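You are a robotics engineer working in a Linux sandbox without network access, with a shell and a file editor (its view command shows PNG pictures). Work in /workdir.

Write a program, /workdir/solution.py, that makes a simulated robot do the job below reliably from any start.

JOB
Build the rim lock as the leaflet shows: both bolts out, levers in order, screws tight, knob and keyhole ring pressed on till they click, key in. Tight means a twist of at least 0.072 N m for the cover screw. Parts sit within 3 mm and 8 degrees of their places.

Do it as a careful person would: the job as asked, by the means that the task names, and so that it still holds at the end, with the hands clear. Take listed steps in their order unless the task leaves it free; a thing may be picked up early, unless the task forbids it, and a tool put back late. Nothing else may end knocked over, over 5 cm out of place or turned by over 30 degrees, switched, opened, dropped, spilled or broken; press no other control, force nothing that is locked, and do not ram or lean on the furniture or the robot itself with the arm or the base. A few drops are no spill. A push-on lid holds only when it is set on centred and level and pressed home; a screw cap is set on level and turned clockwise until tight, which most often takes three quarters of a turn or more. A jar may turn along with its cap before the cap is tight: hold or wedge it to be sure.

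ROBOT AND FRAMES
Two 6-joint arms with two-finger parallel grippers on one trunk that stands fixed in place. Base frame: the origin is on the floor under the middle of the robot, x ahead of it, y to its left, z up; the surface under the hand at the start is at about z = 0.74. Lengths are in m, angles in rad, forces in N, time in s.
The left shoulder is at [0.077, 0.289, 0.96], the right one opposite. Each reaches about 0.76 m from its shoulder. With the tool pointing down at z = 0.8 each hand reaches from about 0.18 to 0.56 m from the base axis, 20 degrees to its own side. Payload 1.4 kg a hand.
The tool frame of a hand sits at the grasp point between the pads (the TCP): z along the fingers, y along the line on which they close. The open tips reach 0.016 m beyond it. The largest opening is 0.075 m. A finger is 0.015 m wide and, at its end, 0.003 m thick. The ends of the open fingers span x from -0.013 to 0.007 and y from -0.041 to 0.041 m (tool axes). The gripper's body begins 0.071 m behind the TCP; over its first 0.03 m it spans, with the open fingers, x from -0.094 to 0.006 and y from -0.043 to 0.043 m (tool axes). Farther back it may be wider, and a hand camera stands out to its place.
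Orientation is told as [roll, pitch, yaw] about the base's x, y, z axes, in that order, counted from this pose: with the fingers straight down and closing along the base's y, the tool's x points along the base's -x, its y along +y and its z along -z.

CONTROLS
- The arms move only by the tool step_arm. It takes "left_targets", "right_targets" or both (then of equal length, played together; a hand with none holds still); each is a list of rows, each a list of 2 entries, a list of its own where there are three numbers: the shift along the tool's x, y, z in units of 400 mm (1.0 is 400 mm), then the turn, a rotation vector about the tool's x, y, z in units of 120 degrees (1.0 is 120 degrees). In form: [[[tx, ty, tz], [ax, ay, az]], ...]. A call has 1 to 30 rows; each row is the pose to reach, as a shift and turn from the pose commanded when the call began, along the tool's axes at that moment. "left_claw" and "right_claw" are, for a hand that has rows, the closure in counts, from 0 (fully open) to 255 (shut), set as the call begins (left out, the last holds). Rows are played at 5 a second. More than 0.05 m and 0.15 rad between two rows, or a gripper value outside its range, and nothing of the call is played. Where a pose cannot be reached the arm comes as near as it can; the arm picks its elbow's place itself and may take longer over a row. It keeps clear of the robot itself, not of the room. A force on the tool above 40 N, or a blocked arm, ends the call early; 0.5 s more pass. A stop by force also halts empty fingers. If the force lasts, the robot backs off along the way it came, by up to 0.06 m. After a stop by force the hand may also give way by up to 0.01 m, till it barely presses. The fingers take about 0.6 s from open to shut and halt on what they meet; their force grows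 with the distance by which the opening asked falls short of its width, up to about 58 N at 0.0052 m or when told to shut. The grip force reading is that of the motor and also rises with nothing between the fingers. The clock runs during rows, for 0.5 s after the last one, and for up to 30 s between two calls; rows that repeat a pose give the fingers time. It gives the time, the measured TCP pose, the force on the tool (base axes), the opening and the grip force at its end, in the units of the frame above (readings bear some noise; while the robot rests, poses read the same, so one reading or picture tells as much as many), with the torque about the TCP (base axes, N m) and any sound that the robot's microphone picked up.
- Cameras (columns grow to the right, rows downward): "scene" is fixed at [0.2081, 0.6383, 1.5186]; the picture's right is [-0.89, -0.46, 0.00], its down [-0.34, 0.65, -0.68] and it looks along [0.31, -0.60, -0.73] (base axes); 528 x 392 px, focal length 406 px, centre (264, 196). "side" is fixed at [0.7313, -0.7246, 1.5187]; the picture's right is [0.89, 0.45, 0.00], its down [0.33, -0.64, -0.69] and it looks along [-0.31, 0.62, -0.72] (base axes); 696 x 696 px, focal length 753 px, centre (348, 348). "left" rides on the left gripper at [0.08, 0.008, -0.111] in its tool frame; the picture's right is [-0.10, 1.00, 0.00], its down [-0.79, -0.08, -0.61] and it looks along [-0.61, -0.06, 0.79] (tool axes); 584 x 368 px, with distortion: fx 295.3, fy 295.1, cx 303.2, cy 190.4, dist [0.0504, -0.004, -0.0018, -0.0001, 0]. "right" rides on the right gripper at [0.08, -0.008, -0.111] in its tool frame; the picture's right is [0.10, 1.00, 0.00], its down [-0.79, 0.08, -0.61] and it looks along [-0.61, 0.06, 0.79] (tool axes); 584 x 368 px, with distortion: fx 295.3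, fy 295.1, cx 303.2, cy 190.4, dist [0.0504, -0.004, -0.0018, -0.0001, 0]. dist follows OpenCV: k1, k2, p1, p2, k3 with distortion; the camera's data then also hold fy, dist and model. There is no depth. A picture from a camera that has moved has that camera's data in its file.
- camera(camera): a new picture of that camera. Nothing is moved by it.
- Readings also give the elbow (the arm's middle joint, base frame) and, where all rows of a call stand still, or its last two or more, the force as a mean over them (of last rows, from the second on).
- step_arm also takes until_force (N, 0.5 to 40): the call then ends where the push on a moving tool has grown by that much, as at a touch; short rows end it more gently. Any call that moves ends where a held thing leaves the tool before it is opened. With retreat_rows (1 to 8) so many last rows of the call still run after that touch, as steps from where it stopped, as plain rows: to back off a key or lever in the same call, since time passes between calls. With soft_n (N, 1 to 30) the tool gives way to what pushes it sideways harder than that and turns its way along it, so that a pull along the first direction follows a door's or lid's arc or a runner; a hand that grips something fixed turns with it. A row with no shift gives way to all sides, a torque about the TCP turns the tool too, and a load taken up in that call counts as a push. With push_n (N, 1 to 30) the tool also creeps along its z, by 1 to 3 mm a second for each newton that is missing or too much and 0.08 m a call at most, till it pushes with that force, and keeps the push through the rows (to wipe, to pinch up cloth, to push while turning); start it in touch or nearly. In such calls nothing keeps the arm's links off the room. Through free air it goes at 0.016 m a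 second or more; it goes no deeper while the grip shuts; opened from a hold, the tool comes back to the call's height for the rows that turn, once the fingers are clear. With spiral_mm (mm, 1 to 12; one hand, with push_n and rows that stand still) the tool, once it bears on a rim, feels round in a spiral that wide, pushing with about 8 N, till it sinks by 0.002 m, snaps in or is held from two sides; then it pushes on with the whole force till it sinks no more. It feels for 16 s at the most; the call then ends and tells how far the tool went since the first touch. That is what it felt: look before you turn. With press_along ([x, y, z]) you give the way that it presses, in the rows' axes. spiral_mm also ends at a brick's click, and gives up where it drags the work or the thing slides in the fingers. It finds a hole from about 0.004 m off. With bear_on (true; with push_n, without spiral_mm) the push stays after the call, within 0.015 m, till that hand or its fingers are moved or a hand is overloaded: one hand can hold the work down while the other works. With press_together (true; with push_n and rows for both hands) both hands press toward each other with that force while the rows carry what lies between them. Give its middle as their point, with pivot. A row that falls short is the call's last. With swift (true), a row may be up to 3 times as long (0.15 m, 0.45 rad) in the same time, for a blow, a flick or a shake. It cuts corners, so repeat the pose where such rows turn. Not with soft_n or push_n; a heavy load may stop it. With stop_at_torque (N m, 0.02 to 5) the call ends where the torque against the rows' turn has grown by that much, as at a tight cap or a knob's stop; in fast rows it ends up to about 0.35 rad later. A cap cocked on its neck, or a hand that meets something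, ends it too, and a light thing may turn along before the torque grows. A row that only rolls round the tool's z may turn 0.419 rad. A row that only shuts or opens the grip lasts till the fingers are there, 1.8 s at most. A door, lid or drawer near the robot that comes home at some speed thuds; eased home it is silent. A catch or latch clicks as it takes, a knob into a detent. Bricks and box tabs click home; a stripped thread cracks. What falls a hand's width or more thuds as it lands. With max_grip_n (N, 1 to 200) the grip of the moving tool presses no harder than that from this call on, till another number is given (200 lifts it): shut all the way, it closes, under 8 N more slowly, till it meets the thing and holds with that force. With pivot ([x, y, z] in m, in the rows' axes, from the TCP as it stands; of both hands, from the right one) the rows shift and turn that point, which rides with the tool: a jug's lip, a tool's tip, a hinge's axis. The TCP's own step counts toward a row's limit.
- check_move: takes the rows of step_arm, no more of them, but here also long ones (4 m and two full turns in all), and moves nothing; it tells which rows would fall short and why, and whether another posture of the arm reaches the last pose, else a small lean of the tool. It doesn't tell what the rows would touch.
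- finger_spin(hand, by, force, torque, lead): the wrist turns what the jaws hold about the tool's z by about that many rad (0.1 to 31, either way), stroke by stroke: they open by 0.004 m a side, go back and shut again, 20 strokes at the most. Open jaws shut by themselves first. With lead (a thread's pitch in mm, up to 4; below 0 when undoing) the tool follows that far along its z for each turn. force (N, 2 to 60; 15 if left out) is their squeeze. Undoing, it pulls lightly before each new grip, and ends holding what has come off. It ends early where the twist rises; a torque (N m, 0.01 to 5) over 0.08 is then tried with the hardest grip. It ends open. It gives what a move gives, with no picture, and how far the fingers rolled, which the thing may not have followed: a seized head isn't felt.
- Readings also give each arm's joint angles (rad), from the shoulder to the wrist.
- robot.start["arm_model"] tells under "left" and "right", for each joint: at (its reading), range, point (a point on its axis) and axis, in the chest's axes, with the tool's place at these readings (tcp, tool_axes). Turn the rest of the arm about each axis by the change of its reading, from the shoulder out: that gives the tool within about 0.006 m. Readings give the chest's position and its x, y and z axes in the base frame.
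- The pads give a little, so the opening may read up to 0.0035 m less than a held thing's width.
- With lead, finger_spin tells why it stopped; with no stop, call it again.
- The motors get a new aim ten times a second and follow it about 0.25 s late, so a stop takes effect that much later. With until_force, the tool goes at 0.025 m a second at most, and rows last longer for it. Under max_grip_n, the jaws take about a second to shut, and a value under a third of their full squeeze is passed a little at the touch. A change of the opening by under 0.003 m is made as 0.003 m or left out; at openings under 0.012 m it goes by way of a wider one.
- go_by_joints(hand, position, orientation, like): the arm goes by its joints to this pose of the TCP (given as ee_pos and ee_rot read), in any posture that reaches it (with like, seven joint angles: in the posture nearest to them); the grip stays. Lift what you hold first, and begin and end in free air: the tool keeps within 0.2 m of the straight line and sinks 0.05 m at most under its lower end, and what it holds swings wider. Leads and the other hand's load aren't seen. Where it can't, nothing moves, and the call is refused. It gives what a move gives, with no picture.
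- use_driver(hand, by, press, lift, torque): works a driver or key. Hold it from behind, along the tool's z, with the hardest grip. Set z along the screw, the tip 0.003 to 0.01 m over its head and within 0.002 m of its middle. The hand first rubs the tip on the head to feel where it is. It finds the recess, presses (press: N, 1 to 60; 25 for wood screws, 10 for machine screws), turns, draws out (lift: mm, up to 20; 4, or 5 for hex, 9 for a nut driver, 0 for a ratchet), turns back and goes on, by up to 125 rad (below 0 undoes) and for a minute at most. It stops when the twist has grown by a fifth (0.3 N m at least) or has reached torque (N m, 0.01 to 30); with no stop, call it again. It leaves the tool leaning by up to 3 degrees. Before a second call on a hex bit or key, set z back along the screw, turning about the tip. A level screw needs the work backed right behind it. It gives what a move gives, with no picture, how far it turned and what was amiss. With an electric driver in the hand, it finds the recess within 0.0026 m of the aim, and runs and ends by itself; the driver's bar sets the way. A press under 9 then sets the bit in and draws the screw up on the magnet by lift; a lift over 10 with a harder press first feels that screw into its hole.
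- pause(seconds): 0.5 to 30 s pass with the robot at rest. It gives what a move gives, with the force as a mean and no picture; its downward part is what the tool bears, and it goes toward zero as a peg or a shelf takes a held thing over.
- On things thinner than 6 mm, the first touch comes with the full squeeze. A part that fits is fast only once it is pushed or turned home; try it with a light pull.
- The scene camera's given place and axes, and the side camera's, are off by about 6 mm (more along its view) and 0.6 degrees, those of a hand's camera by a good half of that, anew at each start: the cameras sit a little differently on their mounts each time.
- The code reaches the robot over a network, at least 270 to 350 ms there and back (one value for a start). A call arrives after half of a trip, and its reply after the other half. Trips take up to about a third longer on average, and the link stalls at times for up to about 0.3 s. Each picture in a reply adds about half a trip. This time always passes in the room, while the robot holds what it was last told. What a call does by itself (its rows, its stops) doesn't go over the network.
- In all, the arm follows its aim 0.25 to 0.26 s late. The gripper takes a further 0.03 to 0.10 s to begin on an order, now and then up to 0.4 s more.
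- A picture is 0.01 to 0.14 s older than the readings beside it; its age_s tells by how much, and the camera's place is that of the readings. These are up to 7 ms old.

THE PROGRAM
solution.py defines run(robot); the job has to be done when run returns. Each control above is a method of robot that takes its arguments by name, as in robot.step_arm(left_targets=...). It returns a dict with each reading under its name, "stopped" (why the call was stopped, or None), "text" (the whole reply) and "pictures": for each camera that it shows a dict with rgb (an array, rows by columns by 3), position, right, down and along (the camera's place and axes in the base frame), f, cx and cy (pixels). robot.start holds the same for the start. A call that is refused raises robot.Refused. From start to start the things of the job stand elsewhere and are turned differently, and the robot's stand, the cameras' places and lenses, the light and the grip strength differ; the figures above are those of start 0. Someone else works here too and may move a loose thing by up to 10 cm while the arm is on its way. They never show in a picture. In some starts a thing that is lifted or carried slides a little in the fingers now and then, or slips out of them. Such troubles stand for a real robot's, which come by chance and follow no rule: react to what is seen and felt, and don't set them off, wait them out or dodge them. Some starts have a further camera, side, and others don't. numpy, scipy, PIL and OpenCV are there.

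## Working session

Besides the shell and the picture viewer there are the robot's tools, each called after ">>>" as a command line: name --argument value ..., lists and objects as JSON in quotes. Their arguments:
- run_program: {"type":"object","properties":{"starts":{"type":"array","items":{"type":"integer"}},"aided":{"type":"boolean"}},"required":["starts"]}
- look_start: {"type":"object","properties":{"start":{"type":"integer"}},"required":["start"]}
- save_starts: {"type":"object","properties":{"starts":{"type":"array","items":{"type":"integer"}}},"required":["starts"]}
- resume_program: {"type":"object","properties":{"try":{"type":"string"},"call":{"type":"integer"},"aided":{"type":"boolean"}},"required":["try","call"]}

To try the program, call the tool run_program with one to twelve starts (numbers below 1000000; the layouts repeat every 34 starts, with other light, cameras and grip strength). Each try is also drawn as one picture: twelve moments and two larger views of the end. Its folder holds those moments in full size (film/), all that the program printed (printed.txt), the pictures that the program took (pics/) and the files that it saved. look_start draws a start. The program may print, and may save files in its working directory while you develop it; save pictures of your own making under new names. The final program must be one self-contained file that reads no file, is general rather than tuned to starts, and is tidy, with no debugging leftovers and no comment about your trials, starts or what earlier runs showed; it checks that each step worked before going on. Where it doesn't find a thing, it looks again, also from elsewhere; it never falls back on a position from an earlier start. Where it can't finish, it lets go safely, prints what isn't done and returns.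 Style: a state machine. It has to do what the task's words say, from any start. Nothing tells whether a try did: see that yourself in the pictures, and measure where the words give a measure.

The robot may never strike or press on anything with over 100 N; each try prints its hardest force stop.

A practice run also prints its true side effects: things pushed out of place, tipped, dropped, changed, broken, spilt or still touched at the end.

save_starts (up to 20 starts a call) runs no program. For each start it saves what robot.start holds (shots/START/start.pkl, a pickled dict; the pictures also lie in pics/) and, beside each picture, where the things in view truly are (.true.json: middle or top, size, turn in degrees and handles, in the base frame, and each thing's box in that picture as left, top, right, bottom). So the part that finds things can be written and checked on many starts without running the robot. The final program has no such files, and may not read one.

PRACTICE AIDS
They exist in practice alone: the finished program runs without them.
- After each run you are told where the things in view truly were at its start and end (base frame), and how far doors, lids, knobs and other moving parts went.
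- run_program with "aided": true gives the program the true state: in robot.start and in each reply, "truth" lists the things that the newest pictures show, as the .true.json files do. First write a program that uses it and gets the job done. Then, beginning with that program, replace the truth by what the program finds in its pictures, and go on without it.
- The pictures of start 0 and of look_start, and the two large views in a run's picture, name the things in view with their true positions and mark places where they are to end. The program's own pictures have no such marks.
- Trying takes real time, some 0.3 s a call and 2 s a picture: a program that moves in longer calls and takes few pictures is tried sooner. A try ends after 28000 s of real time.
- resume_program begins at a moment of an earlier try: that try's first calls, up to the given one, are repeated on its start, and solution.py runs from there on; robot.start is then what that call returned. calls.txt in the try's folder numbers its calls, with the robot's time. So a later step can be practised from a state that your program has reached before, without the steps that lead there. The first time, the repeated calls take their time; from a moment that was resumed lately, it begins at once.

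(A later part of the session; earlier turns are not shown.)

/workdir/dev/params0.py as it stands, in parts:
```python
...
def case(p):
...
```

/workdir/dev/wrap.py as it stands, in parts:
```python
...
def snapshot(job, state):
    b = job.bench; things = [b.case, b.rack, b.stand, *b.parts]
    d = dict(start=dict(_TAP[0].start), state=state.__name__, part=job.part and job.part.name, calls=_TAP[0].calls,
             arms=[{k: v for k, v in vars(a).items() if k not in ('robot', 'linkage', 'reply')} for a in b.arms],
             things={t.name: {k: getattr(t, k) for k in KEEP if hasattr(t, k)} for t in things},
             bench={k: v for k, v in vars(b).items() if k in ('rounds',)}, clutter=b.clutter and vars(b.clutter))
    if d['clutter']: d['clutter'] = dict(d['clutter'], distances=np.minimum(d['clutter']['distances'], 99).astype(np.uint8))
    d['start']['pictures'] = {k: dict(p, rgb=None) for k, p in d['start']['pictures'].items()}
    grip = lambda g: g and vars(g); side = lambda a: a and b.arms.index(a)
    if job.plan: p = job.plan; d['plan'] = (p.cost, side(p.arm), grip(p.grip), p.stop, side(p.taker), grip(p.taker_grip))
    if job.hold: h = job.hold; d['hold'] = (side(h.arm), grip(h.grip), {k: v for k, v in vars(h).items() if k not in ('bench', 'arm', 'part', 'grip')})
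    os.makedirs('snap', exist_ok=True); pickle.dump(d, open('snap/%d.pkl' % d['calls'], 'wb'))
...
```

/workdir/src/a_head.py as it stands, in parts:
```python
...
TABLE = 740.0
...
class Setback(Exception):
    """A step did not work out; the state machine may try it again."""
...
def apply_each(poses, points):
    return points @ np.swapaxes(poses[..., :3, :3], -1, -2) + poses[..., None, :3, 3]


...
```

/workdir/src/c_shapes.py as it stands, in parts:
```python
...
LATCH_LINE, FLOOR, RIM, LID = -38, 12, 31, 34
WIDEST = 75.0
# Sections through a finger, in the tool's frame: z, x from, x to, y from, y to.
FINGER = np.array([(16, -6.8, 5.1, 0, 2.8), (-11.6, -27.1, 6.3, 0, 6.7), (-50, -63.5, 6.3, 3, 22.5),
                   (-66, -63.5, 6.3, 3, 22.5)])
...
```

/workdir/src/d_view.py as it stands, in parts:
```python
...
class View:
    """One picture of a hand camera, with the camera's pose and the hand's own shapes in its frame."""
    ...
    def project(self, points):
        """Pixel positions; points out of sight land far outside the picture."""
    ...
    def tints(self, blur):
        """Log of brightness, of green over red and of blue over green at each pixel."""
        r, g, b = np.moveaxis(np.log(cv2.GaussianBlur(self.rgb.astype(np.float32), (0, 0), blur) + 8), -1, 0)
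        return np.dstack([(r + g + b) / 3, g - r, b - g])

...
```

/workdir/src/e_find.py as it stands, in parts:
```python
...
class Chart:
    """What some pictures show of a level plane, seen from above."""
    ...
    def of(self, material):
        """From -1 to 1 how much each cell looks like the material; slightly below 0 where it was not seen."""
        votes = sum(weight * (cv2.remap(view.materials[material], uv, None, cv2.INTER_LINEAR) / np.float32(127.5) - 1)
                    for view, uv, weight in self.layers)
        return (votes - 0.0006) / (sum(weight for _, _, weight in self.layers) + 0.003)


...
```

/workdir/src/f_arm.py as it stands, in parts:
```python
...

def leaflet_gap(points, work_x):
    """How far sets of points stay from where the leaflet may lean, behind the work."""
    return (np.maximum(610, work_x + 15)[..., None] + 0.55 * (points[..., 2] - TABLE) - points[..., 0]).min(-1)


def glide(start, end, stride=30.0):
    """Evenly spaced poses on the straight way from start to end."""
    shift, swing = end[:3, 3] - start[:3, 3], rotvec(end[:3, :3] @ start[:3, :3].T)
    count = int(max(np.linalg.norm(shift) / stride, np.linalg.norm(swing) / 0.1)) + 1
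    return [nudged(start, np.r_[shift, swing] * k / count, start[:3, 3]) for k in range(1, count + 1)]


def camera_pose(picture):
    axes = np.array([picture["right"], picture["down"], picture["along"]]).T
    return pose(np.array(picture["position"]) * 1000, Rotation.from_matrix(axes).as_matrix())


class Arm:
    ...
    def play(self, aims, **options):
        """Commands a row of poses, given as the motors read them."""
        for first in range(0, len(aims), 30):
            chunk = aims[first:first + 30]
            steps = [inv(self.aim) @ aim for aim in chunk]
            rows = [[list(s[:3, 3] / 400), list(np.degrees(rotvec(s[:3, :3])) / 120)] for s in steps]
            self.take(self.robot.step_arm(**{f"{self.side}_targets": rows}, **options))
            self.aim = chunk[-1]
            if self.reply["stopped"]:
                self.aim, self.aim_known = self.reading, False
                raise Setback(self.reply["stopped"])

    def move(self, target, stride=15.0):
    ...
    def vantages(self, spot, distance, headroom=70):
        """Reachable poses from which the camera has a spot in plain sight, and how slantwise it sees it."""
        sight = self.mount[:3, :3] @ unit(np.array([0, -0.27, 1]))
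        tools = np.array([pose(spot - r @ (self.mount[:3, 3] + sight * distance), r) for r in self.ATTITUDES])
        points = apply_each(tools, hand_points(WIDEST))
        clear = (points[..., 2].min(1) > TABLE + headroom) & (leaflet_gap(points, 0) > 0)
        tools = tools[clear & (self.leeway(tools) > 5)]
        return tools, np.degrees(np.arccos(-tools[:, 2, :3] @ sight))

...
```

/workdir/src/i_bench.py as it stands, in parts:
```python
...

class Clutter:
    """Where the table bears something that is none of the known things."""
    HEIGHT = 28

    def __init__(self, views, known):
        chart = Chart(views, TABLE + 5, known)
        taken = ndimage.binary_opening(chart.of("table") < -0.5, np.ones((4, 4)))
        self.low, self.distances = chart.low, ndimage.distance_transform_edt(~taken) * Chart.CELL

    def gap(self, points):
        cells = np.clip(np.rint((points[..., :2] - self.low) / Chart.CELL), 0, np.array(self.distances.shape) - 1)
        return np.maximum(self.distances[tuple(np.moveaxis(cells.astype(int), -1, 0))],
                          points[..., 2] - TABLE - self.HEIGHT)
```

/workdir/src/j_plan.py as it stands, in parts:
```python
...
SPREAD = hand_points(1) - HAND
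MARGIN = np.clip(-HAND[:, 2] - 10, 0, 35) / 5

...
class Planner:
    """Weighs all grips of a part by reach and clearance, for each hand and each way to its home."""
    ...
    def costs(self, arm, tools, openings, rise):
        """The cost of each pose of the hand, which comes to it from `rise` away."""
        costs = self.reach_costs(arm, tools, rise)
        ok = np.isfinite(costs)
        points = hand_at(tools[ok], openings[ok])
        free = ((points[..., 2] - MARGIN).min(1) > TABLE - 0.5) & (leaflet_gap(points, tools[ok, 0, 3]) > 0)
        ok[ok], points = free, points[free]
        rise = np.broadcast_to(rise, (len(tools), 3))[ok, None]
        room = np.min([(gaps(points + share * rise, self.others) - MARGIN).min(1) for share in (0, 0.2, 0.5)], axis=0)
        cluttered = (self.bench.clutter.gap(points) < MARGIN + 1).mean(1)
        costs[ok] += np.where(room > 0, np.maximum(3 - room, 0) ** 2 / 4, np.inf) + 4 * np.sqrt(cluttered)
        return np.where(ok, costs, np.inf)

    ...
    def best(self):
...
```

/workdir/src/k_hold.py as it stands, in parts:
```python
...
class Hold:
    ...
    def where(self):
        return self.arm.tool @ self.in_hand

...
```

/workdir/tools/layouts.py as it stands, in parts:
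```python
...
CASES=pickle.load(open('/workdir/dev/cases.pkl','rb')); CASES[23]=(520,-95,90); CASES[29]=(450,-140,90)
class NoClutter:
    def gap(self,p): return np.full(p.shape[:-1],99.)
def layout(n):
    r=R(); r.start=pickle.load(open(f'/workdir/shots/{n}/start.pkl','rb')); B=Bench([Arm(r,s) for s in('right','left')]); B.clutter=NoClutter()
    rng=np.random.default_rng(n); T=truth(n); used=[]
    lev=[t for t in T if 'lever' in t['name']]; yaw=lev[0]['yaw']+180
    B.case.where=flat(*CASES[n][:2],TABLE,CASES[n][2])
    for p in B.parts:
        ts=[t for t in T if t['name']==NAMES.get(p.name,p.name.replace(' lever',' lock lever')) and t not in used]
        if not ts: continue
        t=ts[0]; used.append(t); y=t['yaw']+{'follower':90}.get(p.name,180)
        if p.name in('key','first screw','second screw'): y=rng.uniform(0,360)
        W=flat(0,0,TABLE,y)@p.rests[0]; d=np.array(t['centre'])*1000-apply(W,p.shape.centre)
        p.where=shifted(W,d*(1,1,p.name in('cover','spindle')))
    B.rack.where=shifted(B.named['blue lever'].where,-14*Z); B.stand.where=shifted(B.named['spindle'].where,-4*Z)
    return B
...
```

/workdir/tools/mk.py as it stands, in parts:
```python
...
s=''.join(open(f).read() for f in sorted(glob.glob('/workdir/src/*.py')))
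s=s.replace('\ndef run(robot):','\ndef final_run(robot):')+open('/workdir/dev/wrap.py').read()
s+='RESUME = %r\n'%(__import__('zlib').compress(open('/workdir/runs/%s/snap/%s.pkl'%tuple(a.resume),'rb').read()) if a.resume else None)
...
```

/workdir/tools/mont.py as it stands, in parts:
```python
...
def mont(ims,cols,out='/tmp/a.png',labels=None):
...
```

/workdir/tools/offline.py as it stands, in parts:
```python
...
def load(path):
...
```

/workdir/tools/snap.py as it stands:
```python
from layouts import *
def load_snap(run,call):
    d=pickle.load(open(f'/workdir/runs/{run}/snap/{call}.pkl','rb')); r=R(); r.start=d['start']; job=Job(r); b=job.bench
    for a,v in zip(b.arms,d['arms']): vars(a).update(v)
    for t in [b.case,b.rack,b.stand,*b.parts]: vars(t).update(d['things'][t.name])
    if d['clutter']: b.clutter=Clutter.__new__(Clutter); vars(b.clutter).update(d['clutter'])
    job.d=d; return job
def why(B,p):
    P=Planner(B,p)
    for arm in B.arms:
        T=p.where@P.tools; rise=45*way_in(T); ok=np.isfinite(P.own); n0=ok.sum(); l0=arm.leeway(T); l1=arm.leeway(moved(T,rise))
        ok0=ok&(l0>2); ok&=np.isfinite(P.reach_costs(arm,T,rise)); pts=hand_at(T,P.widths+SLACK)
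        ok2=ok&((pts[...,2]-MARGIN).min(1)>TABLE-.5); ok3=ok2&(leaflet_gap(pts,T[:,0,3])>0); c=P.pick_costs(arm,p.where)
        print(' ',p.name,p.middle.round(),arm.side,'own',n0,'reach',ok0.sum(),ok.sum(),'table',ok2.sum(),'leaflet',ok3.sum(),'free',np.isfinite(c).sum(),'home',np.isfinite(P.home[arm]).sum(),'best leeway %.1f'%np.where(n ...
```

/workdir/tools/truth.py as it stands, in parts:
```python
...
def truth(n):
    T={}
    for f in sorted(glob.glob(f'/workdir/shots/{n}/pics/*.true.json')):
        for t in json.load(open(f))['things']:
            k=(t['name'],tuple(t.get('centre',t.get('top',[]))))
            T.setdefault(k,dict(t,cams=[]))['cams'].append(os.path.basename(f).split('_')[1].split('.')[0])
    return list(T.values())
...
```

View /tmp/a.png

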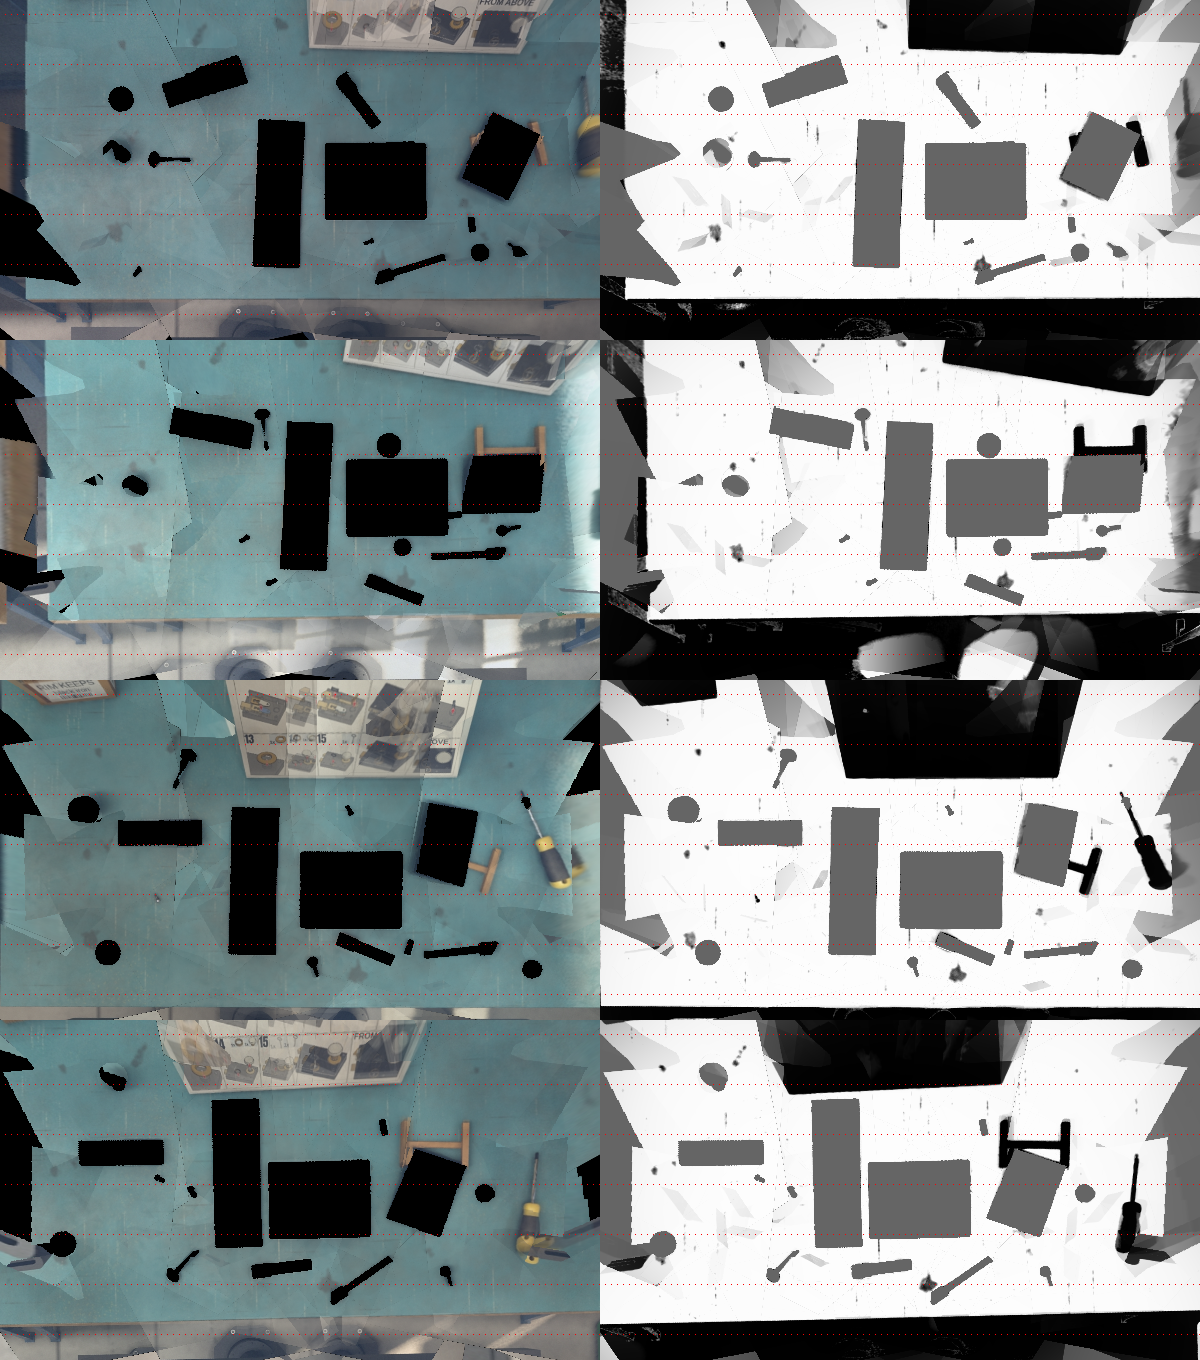

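```bash
cd /workdir; python3 - <<'E'
s=open('src/i_bench.py').read()
s=s[:s.index('class Clutter:')]+'''class Clutter:
    """Where the table bears something that is none of the known things."""
    HEIGHT = 28

    def __init__(self, views, known):
        chart = Chart(views, TABLE + 3, known)
        taken = ndimage.binary_opening(chart.of("table") < -0.5, np.ones((4, 4)))
        broad = ndimage.binary_opening(taken & (chart.cells[..., 0] > 560), np.ones((20, 40)))
        self.low = chart.low
        self.to_any, to_broad, within = (ndimage.distance_transform_edt(m) * Chart.CELL for m in (~taken, ~broad, broad))
        self.to_broad = to_broad - within if broad.any() else np.full(broad.shape, 999.0)

    def _at(self, distances, points):
        cells = np.clip(np.rint((points[..., :2] - self.low) / Chart.CELL), 0, np.array(distances.shape) - 1)
        return distances[tuple(np.moveaxis(cells.astype(int), -1, 0))]

    def gap(self, points):
        return np.maximum(self._at(self.to_any, points), points[..., 2] - TABLE - self.HEIGHT)

    def leaflet_gap(self, points):
        """How far points stay in front of the broad things that lean at the back of the bench."""
        return self._at(self.to_broad, points) + LEAFLET_SLOPE * (points[..., 2] - TABLE)
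'''
open('src/i_bench.py','w').write(s)
s=open('src/f_arm.py').read()
a=s.index('def leaflet_gap'); b=s.index('def glide')
s=s[:a]+'''def platform_gap(points):
    """How far points stay from the platform that the arms stand on."""
    return np.maximum(points[..., 0] - 160, points[..., 2] - 860)


'''+s[b:]
s=s.replace('''        clear = (points[..., 2].min(1) > TABLE + headroom) & (leaflet_gap(points, 0) > 0)
''','''        out, up = points[..., 0], points[..., 2] - TABLE
        clear = ((up > headroom) & (out < LEAFLET_FOOT + LEAFLET_SLOPE * up) & (platform_gap(points) > 25)).all(1)
''')
s=s.replace('''            if self.reply["stopped"]:
                self.aim, self.aim_known = self.reading, False
                raise Setback(self.reply["stopped"])
''','''            if self.reply["stopped"] or "out of reach" in self.reply["text"]:
                self.aim, self.aim_known = self.reading, False
                raise Setback(self.reply["stopped"] or f"the {self.side} hand fell short of a pose")
''')
open('src/f_arm.py','w').write(s)
s=open('src/c_shapes.py').read()
s=s.replace('WIDEST = 75.0\n','WIDEST = 75.0\nLEAFLET_FOOT, LEAFLET_SLOPE = 610, 0.55    # it leans back, and stands no nearer than that\n')
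open('src/c_shapes.py','w').write(s)
s=open('src/j_plan.py').read()
s=s.replace('''        free = ((points[..., 2] - MARGIN).min(1) > TABLE - 0.5) & (leaflet_gap(points, tools[ok, 0, 3]) > 0)
''','''        free = (((points[..., 2] - MARGIN > TABLE - 0.5) & (self.bench.clutter.leaflet_gap(points) > MARGIN)
                 & (platform_gap(points) > 25)).all(1) & (platform_gap(apply_each(tools[ok], SIGHT)) > 8).all(1))
''')
s=s.replace('''MARGIN = np.clip''','''SIGHT = np.linspace((80, 0, -111), (15, 0, 16), 10)
MARGIN = np.clip''')
open('src/j_plan.py','w').write(s)
s=open('dev/wrap.py').read()
s=s.replace("dict(d['clutter'], distances=np.minimum(d['clutter']['distances'], 99).astype(np.uint8))","{k: v if k == 'low' else np.clip(v, -127, 127).astype(np.int8) for k, v in d['clutter'].items()}")
open('dev/wrap.py','w').write(s)
E
export OMP_NUM_THREADS=1; python3 - <<'E'
import sys; sys.path.insert(0,'/workdir/tools')
from layouts import *
out={}; ims=[]
for n in range(34):
    S=pickle.load(open(f'shots/{n}/start.pkl','rb')); xs=np.arange(150,830,2.); ys=np.arange(-600,600,2.)
    cells=np.dstack([*np.meshgrid(xs,ys,indexing='ij'),np.full((len(xs),len(ys)),TABLE)]); table=np.zeros(cells.shape[:2],bool); rgb=None
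    for k,p in S['pictures'].items():
        if k in('left','right'): continue
        p=dict(p); p.setdefault('fy',p['f']); p.setdefault('dist',[0]*5); v=View(p,camera_pose(p)); t=v.tints(.8)
        uv=v.project(cells).astype(np.float32); table|=cv2.remap(((t[...,1]>.09)&(t[...,2]<.7*t[...,1]+.05)).astype(np.uint8),uv,None,cv2.INTER_NEAREST)>0
        if rgb is None: rgb=cv2.remap(v.rgb,uv,None,cv2.INTER_LINEAR)
    broad=ndimage.binary_opening(~table&(cells[...,0]>600),np.ones((20,120)))
    out[n]=broad; im=rgb.copy(); im[broad^ndimage.binary_erosion(broad,iterations=2)]=(255,0,0); ims.append(cv2.resize(im[::-1,::-1][:170],None,fx=.53,fy=.53,interpolation=cv2.INTER_AREA))
pickle.dump(out,open('dev/leaflets.pkl','wb')); mont(ims,5,labels=list(range(34)))
E
```

```text
(no output)
```

View /tmp/a.png

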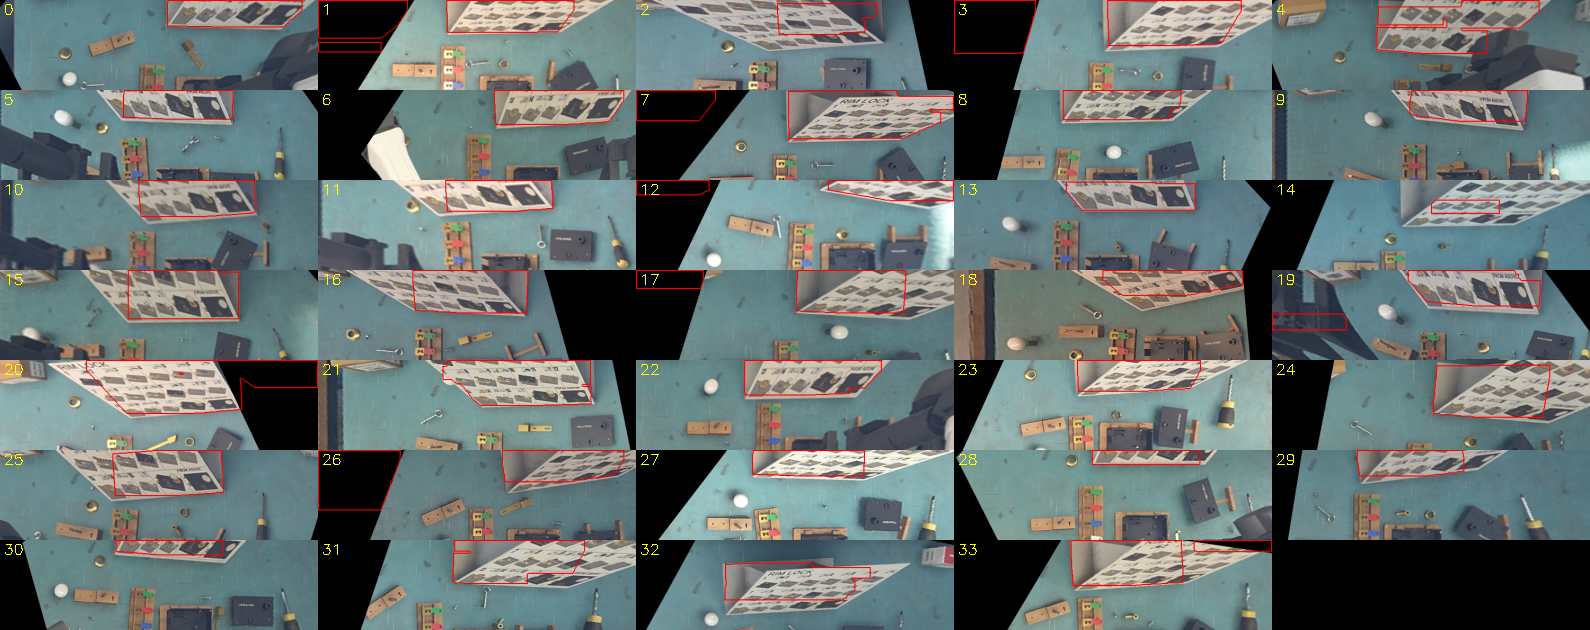

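```bash
cd /workdir; sed -i 's/LEAFLET_FOOT, LEAFLET_SLOPE = 610, 0.55/LEAFLET_FOOT, LEAFLET_SLOPE = 550, 0.55/' src/c_shapes.py; sed -i 's/chart.cells\[..., 0\] > 560/chart.cells[..., 0] > LEAFLET_FOOT - 30/' src/i_bench.py
python3 - <<'E'
s=open('/workdir/tools/layouts.py').read()
s=s.replace('''class NoClutter:
    def gap(self,p): return np.full(p.shape[:-1],99.)
''','''LEAF=pickle.load(open('/workdir/dev/leaflets.pkl','rb'))
def fake_clutter(n):
    c=Clutter.__new__(Clutter); b=LEAF[n].copy(); b[:,:150]&=False; b[:,-150:]&=False; b=ndimage.binary_dilation(b,iterations=3); c.low=np.array([150.,-600.])
    c.to_broad=(ndimage.distance_transform_edt(~b)-ndimage.distance_transform_edt(b))*2; b[:25]=True; c.to_any=ndimage.distance_transform_edt(~b)*2
    return c
''').replace('NoClutter()','fake_clutter(n)')
open('/workdir/tools/layouts.py','w').write(s)
s=open('/workdir/tools/snap.py').read()
s=s.replace("(leaflet_gap(pts,T[:,0,3])>0)","(B.clutter.leaflet_gap(pts)>MARGIN).all(1)&(platform_gap(pts)>25).all(1)")
open('/workdir/tools/snap.py','w').write(s)
E
cat > tools/plans.py <<'E'
import sys; sys.path.insert(0,'/workdir/tools')
from snap import *
for n in map(int,sys.argv[1:]):
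    B=layout(n); out=[]; t0=time.time()
    for p in B.parts:
        if p.where is not None:
            try:
                pl=Planner(B,p).best(); kind='H' if pl.taker else 'R' if pl.stop is not None else ''
                out.append('%s:%s%s%.0f'%(p.name[:3],pl.arm.side[0],kind,pl.cost))
            except Setback as e: out.append(p.name[:3]+':XXX'); why(B,p)
        p.where=B.case.where@p.home
    print(n,' '.join(out),'%.0fs'%(time.time()-t0),flush=True)
E
export OMP_NUM_THREADS=1; (timeout 500 python3 tools/plans.py $(seq 0 16) > /tmp/p0.txt 2>&1 &  timeout 500 python3 tools/plans.py $(seq 17 33) > /tmp/p1.txt 2>&1; wait); cat /tmp/p0.txt /tmp/p1.txt | grep -v "reach 0 0"
```

```text
0 dea:r2 red:r1 yel:r1 gre:l2 blu:r1 whi:r1 lat:r2 fol:r0 spr:r2 cov:r1 fir:l3 sec:l3 spi:l2 ros:l3 kno:l2 key:lH6 4s
  green lever [620. 100. 756.] left own 240 reach 25 25 table 18 leaflet 18 free 4 home 11 best leeway 16.6
  first screw [ 666. -105.  744.] right own 2208 reach 333 296 table 0 leaflet 0 free 0 home 192 best leeway 32.5
  first screw [ 666. -105.  744.] left own 2208 reach 37 34 table 0 leaflet 0 free 0 home 48 best leeway 15.6
  second screw [618. 269. 744.] left own 2208 reach 306 274 table 0 leaflet 0 free 0 home 192 best leeway 42.7
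1 dea:l1 red:l1 yel:r1 gre:XXX blu:l1 whi:l1 lat:r3 fol:r1 spr:r3 cov:r1 fir:XXX sec:XXX spi:l2 ros:r1 kno:l1 key:lH7 8s
2 dea:rR4 red:l1 yel:r1 gre:l2 blu:l1 whi:l1 lat:r1 fol:r0 spr:r4 cov:r1 fir:l3 sec:lR7 spi:l1 ros:l2 kno:l1 key:lH7 5s
3 dea:r1 red:l1 yel:r1 gre:l2 blu:r1 whi:r1 lat:r3 fol:r1 spr:r2 cov:r0 fir:lR6 sec:l3 spi:r2 ros:r1 kno:l2 key:rH9 5s
4 dea:r4 red:l0 yel:l1 gre:l1 blu:l1 whi:l1 lat:l2 fol:r2 spr:rR6 cov:r1 fir:lR6 sec:r3 spi:l1 ros:l2 kno:l1 key:lH7 6s
5 dea:r1 red:l1 yel:r1 gre:lR9 blu:l1 whi:l1 lat:r2 fol:r0 spr:rR7 cov:r3 fir:l3 sec:l3 spi:l1 ros:l3 kno:l2 key:rH13 5s
  green lever [626.   3. 756.] right own 240 reach 1 1 table 0 leaflet 0 free 0 home 42 best leeway 6.2
  green lever [626.   3. 756.] left own 240 reach 9 9 table 4 leaflet 4 free 0 home 2 best leeway 12.2
  second screw [686.  36. 744.] right own 2208 reach 89 82 table 0 leaflet 0 free 0 home 192 best leeway 21.3
  second screw [686.  36. 744.] left own 2208 reach 262 234 table 0 leaflet 0 free 0 home 144 best leeway 27.7
6 dea:r1 red:l2 yel:r1 gre:XXX blu:r2 whi:r1 lat:r1 fol:r0 spr:r2 cov:r1 fir:lR7 sec:XXX spi:r1 ros:lR5 kno:r1 key:rH7 8s
7 dea:l1 red:l1 yel:r1 gre:l2 blu:r1 whi:r1 lat:r2 fol:r1 spr:r2 cov:r2 fir:r2 sec:l3 spi:l2 ros:l2 kno:l2 key:rH9 4s
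8 dea:l0 red:l1 yel:l1 gre:lR6 blu:l1 whi:l1 lat:r3 fol:r1 spr:r3 cov:r3 fir:l3 sec:l3 spi:l1 ros:l1 kno:l1 key:lH6 5s
9 dea:r5 red:l1 yel:r1 gre:lR8 blu:l1 whi:l1 lat:r2 fol:r0 cov:r0 fir:rR7 sec:l3 spi:l2 ros:r1 key:r0 kno:l2 key:lH6 7s
  second screw [717. 178. 744.] left own 2208 reach 169 140 table 2 leaflet 2 free 0 home 192 best leeway 29.8
10 dea:l1 red:l1 yel:r1 gre:lR8 blu:l1 whi:l1 lat:r1 fol:r2 spr:r3 cov:r1 fir:l3 sec:XXX spi:l2 ros:l2 kno:l1 key:lH7 6s
  green lever [628.  46. 756.] left own 240 reach 18 18 table 10 leaflet 10 free 2 home 6 best leeway 16.1
11 dea:r1 red:l2 yel:r1 gre:XXX blu:l2 whi:r1 lat:r3 fol:r0 spr:r2 cov:r1 fir:lR7 sec:r3 spi:r2 ros:l3 kno:r1 key:rH9 5s
  green lever [636. -26. 756.] right own 240 reach 7 7 table 2 leaflet 2 free 0 home 38 best leeway 10.3
12 dea:r1 red:r2 yel:r1 gre:XXX blu:r1 whi:r1 lat:r2 fol:r0 spr:r6 cov:r1 fir:r3 sec:l3 spi:lR5 ros:r2 kno:lR4 key:lH7 6s
  green lever [637. 173. 756.] left own 240 reach 14 14 table 13 leaflet 13 free 0 home 21 best leeway 10.9
13 dea:l0 red:l2 yel:l1 gre:XXX blu:l1 whi:l1 lat:rR4 fol:r1 spr:l2 cov:rR4 fir:lR7 sec:l3 spi:l1 ros:l1 kno:l1 key:lH7 7s
14 dea:lR4 red:l0 yel:l1 gre:l1 blu:l1 whi:l1 lat:r3 fol:r2 spr:r2 cov:r1 fir:lR7 sec:l2 spi:l1 ros:l2 kno:l1 key:rH7 5s
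15 dea:l1 red:l1 yel:r1 gre:l1 blu:l1 whi:l1 lat:r2 fol:r1 spr:r2 cov:r0 fir:l4 sec:rR7 spi:l1 ros:l2 kno:l1 key:lH6 5s
16 dea:l1 red:l0 yel:l1 gre:l2 blu:l1 whi:l1 lat:l2 fol:r0 spr:l2 cov:r0 fir:lR7 sec:r3 spi:l0 ros:l1 kno:l0 key:lH6 6s
  spring [ 508. -218.  746.] right own 120 reach 36 36 table 32 leaflet 32 free 0 home 44 best leeway 46.0
  spring [ 508. -218.  746.] left own 120 reach 2 2 table 0 leaflet 0 free 0 home 16 best leeway 9.6
17 dea:lR5 red:r1 yel:r1 gre:l2 blu:r1 whi:r1 lat:r2 fol:r0 spr:XXX cov:r1 fir:l4 sec:l4 spi:r2 ros:l2 kno:r1 key:lH6 6s
  spring [ 609. -161.  746.] right own 120 reach 26 26 table 16 leaflet 16 free 0 home 44 best leeway 35.3
  second screw [478. -95. 744.] right own 2208 reach 263 251 table 14 leaflet 14 free 0 home 168 best leeway 49.9
  second screw [478. -95. 744.] left own 2208 reach 235 228 table 7 leaflet 7 free 0 home 96 best leeway 40.6
18 dea:r1 red:r1 yel:r1 gre:rR8 blu:r1 whi:r1 lat:r2 fol:r1 spr:XXX cov:r1 fir:r2 sec:XXX spi:r3 ros:r3 kno:lR4 key:lH8 7s
19 dea:r1 red:r1 yel:r1 gre:r2 blu:r1 whi:r1 lat:r1 fol:r0 spr:r2 cov:r1 fir:r2 sec:l3 spi:r1 ros:r1 kno:l2 key:lH6 4s
  key [466. 380. 744.] left own 246 reach 120 113 table 65 leaflet 65 free 0 home 14 best leeway 49.9
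20 dea:r2 red:l0 yel:l1 gre:l1 blu:l1 whi:l1 lat:lR5 fol:r3 spr:l2 cov:r0 fir:lR6 sec:l3 spi:l1 ros:l2 kno:l1 key:XXX 6s
21 dea:r1 red:r0 yel:r1 gre:r1 blu:r1 whi:r1 lat:r1 fol:r0 spr:r2 cov:r1 fir:l3 spi:r1 ros:r2 key:r0 kno:XXX key:lH8 6s
  green lever [636. 113. 756.] left own 240 reach 12 12 table 9 leaflet 9 free 0 home 12 best leeway 11.5
22 dea:l1 red:l2 yel:l1 gre:XXX blu:l1 whi:l1 lat:r2 fol:r1 spr:r3 cov:r0 fir:l3 sec:l2 spi:l1 ros:l2 kno:l2 key:lH6 5s
23 dea:r1 red:l3 yel:r1 gre:l3 blu:r2 whi:r2 lat:r2 fol:r1 spr:r3 cov:r1 fir:lR7 sec:lR8 spi:l2 ros:XXX kno:l2 key:lH6 6s
  first screw [681. 101. 744.] right own 2208 reach 35 35 table 0 leaflet 0 free 0 home 192 best leeway 13.3
  first screw [681. 101. 744.] left own 2208 reach 256 225 table 0 leaflet 0 free 0 home 144 best leeway 31.9
24 dea:l1 red:l0 yel:r1 gre:l1 blu:l1 whi:r1 lat:r1 fol:r3 spr:r2 cov:r1 fir:XXX sec:lR6 spi:l1 ros:r1 kno:l1 key:lH7 7s
  second screw [214.  49. 744.] right own 2208 reach 418 381 table 18 leaflet 0 free 0 home 168 best leeway 49.6
  second screw [214.  49. 744.] left own 2208 reach 486 424 table 22 leaflet 0 free 0 home 168 best leeway 49.9
25 dea:l0 red:l1 yel:l1 gre:l2 blu:l1 whi:l1 lat:l3 fol:r1 spr:r2 cov:r0 fir:l3 sec:XXX spi:l1 ros:l1 kno:l1 key:lH6 7s
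  first screw [597. 274. 744.] left own 2208 reach 354 333 table 0 leaflet 0 free 0 home 48 best leeway 43.4
26 dea:rR5 red:r1 yel:r1 gre:lR7 blu:r1 whi:r1 lat:r1 fol:r0 spr:r2 cov:r0 fir:XXX sec:lR6 spi:r3 ros:r1 kno:r1 key:lH6 7s
27 dea:r1 red:l1 yel:r1 gre:l2 blu:l1 whi:r1 lat:r3 fol:r0 spr:r2 cov:r3 fir:lR7 sec:rR7 spi:l2 ros:l2 kno:l2 key:lH6 5s
  first screw [644. -32. 744.] right own 2208 reach 51 48 table 3 leaflet 3 free 0 home 192 best leeway 26.0
  first screw [644. -32. 744.] left own 2208 reach 239 200 table 0 leaflet 0 free 0 home 48 best leeway 28.4
28 dea:l1 red:lR7 yel:r1 gre:XXX blu:l2 whi:l2 lat:r2 fol:r1 spr:r3 cov:r1 fir:XXX sec:lR6 spi:l2 ros:XXX kno:l2 key:lH6 8s
  green lever [623. 261. 756.] left own 240 reach 34 31 table 31 leaflet 31 free 11 home 10 best leeway 16.2
  first screw [650. 440. 744.] left own 2208 reach 335 301 table 0 leaflet 0 free 0 home 48 best leeway 36.9
29 dea:l1 red:l2 yel:l2 gre:XXX blu:l2 whi:l2 lat:r3 fol:l2 spr:r2 cov:r3 fir:XXX sec:l3 spi:l2 ros:l2 kno:r1 key:lH8 7s
  green lever [625.  63. 756.] left own 240 reach 10 10 table 8 leaflet 8 free 0 home 6 best leeway 9.7
  rose [757. 223. 744.] left own 720 reach 2 2 table 0 leaflet 0 free 0 home 144 best leeway 3.7
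30 dea:r1 red:l2 yel:r1 gre:XXX blu:l2 whi:r1 lat:r4 fol:r1 spr:rR7 cov:r1 fir:lR7 sec:l3 spi:l2 ros:XXX kno:l2 key:lH6 7s
31 dea:l1 red:l0 yel:l1 gre:l1 blu:l1 whi:l1 lat:r1 fol:r1 spr:l2 cov:r3 fir:lR6 sec:l2 spi:l1 ros:l1 kno:l1 key:lH11 5s
32 dea:l1 red:l0 yel:l1 gre:l1 blu:l1 whi:l1 lat:rR4 fol:r0 cov:r0 fir:l2 sec:l3 spi:l0 ros:l1 key:r0 kno:l0 key:rH6 6s
33 dea:lR4 red:l1 yel:r1 gre:l2 blu:l1 whi:l1 lat:r1 fol:r1 spr:r2 cov:r0 fir:r3 sec:lR7 spi:l1 ros:l2 kno:l1 key:lH7 6s
```

```bash
cd /workdir; export OMP_NUM_THREADS=1; python3 - <<'E'
import sys; sys.path.insert(0,'/workdir/tools')
from layouts import *
for n in range(34):
    o=[]
    for t in truth(n):
        c=np.array(t['centre'])*1000; d=min(np.hypot(c[0]-60,c[1]-s*300) for s in(1,-1))
        if d>615 or (c[0]<235): o.append('%s(%d,%d) %d'%(t['name'].split()[-1] if 'lever' not in t['name'] else t['name'][:5],c[0],c[1],d))
    print(n,'; '.join(o))
ims=[];L=[]
for n,nm in ((17,'latch spring'),(18,'latch spring'),(18,'cover screw'),(20,'long bit key'),(21,'white china knob'),(10,'cover screw'),(23,'long bit key'),(23,'brass deadbolt')):
    S=pickle.load(open(f'shots/{n}/start.pkl','rb')); ts=[t for t in truth(n) if t['name']==nm]; c=np.array(ts[-1]['centre'])*1000; best=None
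    for k,p in S['pictures'].items():
        if k not in ts[-1]['cams']: continue
        p=dict(p); p.setdefault('fy',p['f']); p.setdefault('dist',[0]*5); v=View(p,camera_pose(p)); sc=p['f']/np.linalg.norm(v.eye-c)
        if best is None or sc>best[0]: best=(sc,v)
    sc,v=best; u=v.project(c[None])[0]; r=int(90*sc); im=cv2.getRectSubPix(v.rgb,(2*r,2*r),tuple(map(float,u))); ims.append(cv2.resize(im,(390,390),interpolation=cv2.INTER_CUBIC)); L.append(f'{n} {nm}')
mont(ims,4,labels=L)
E
```

```text
0 spindle(667,173) 620
1 screw(666,-105) 636
2 screw(227,64) 289
3 
4 bolt(222,-39) 307; spring(230,-291) 170; follower(208,-134) 222
5 rose(695,214) 640; knob(704,306) 644
6 green(626,3) 639; screw(686,36) 679
7 
8 
9 knob(717,206) 663
10 screw(717,178) 668
11 green(628,46) 622; rose(717,212) 662
12 green(636,-26) 637; key(655,63) 640
13 
14 
15 
16 
17 deadbolt(234,178) 212
18 key(690,109) 658
19 
20 deadbolt(224,-31) 315; follower(207,-368) 161
21 knob(749,62) 728
22 knob(705,346) 646
23 rose(770,309) 710
24 follower(209,-189) 185; screw(681,101) 652
25 screw(675,228) 619; screw(214,49) 294
26 
27 screw(676,279) 616
28 green(661,90) 636; rose(786,159) 739; screw(644,-32) 642
29 
30 rose(757,223) 701
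31 key(608,-17) 616
32 deadbolt(215,333) 158
33 
```

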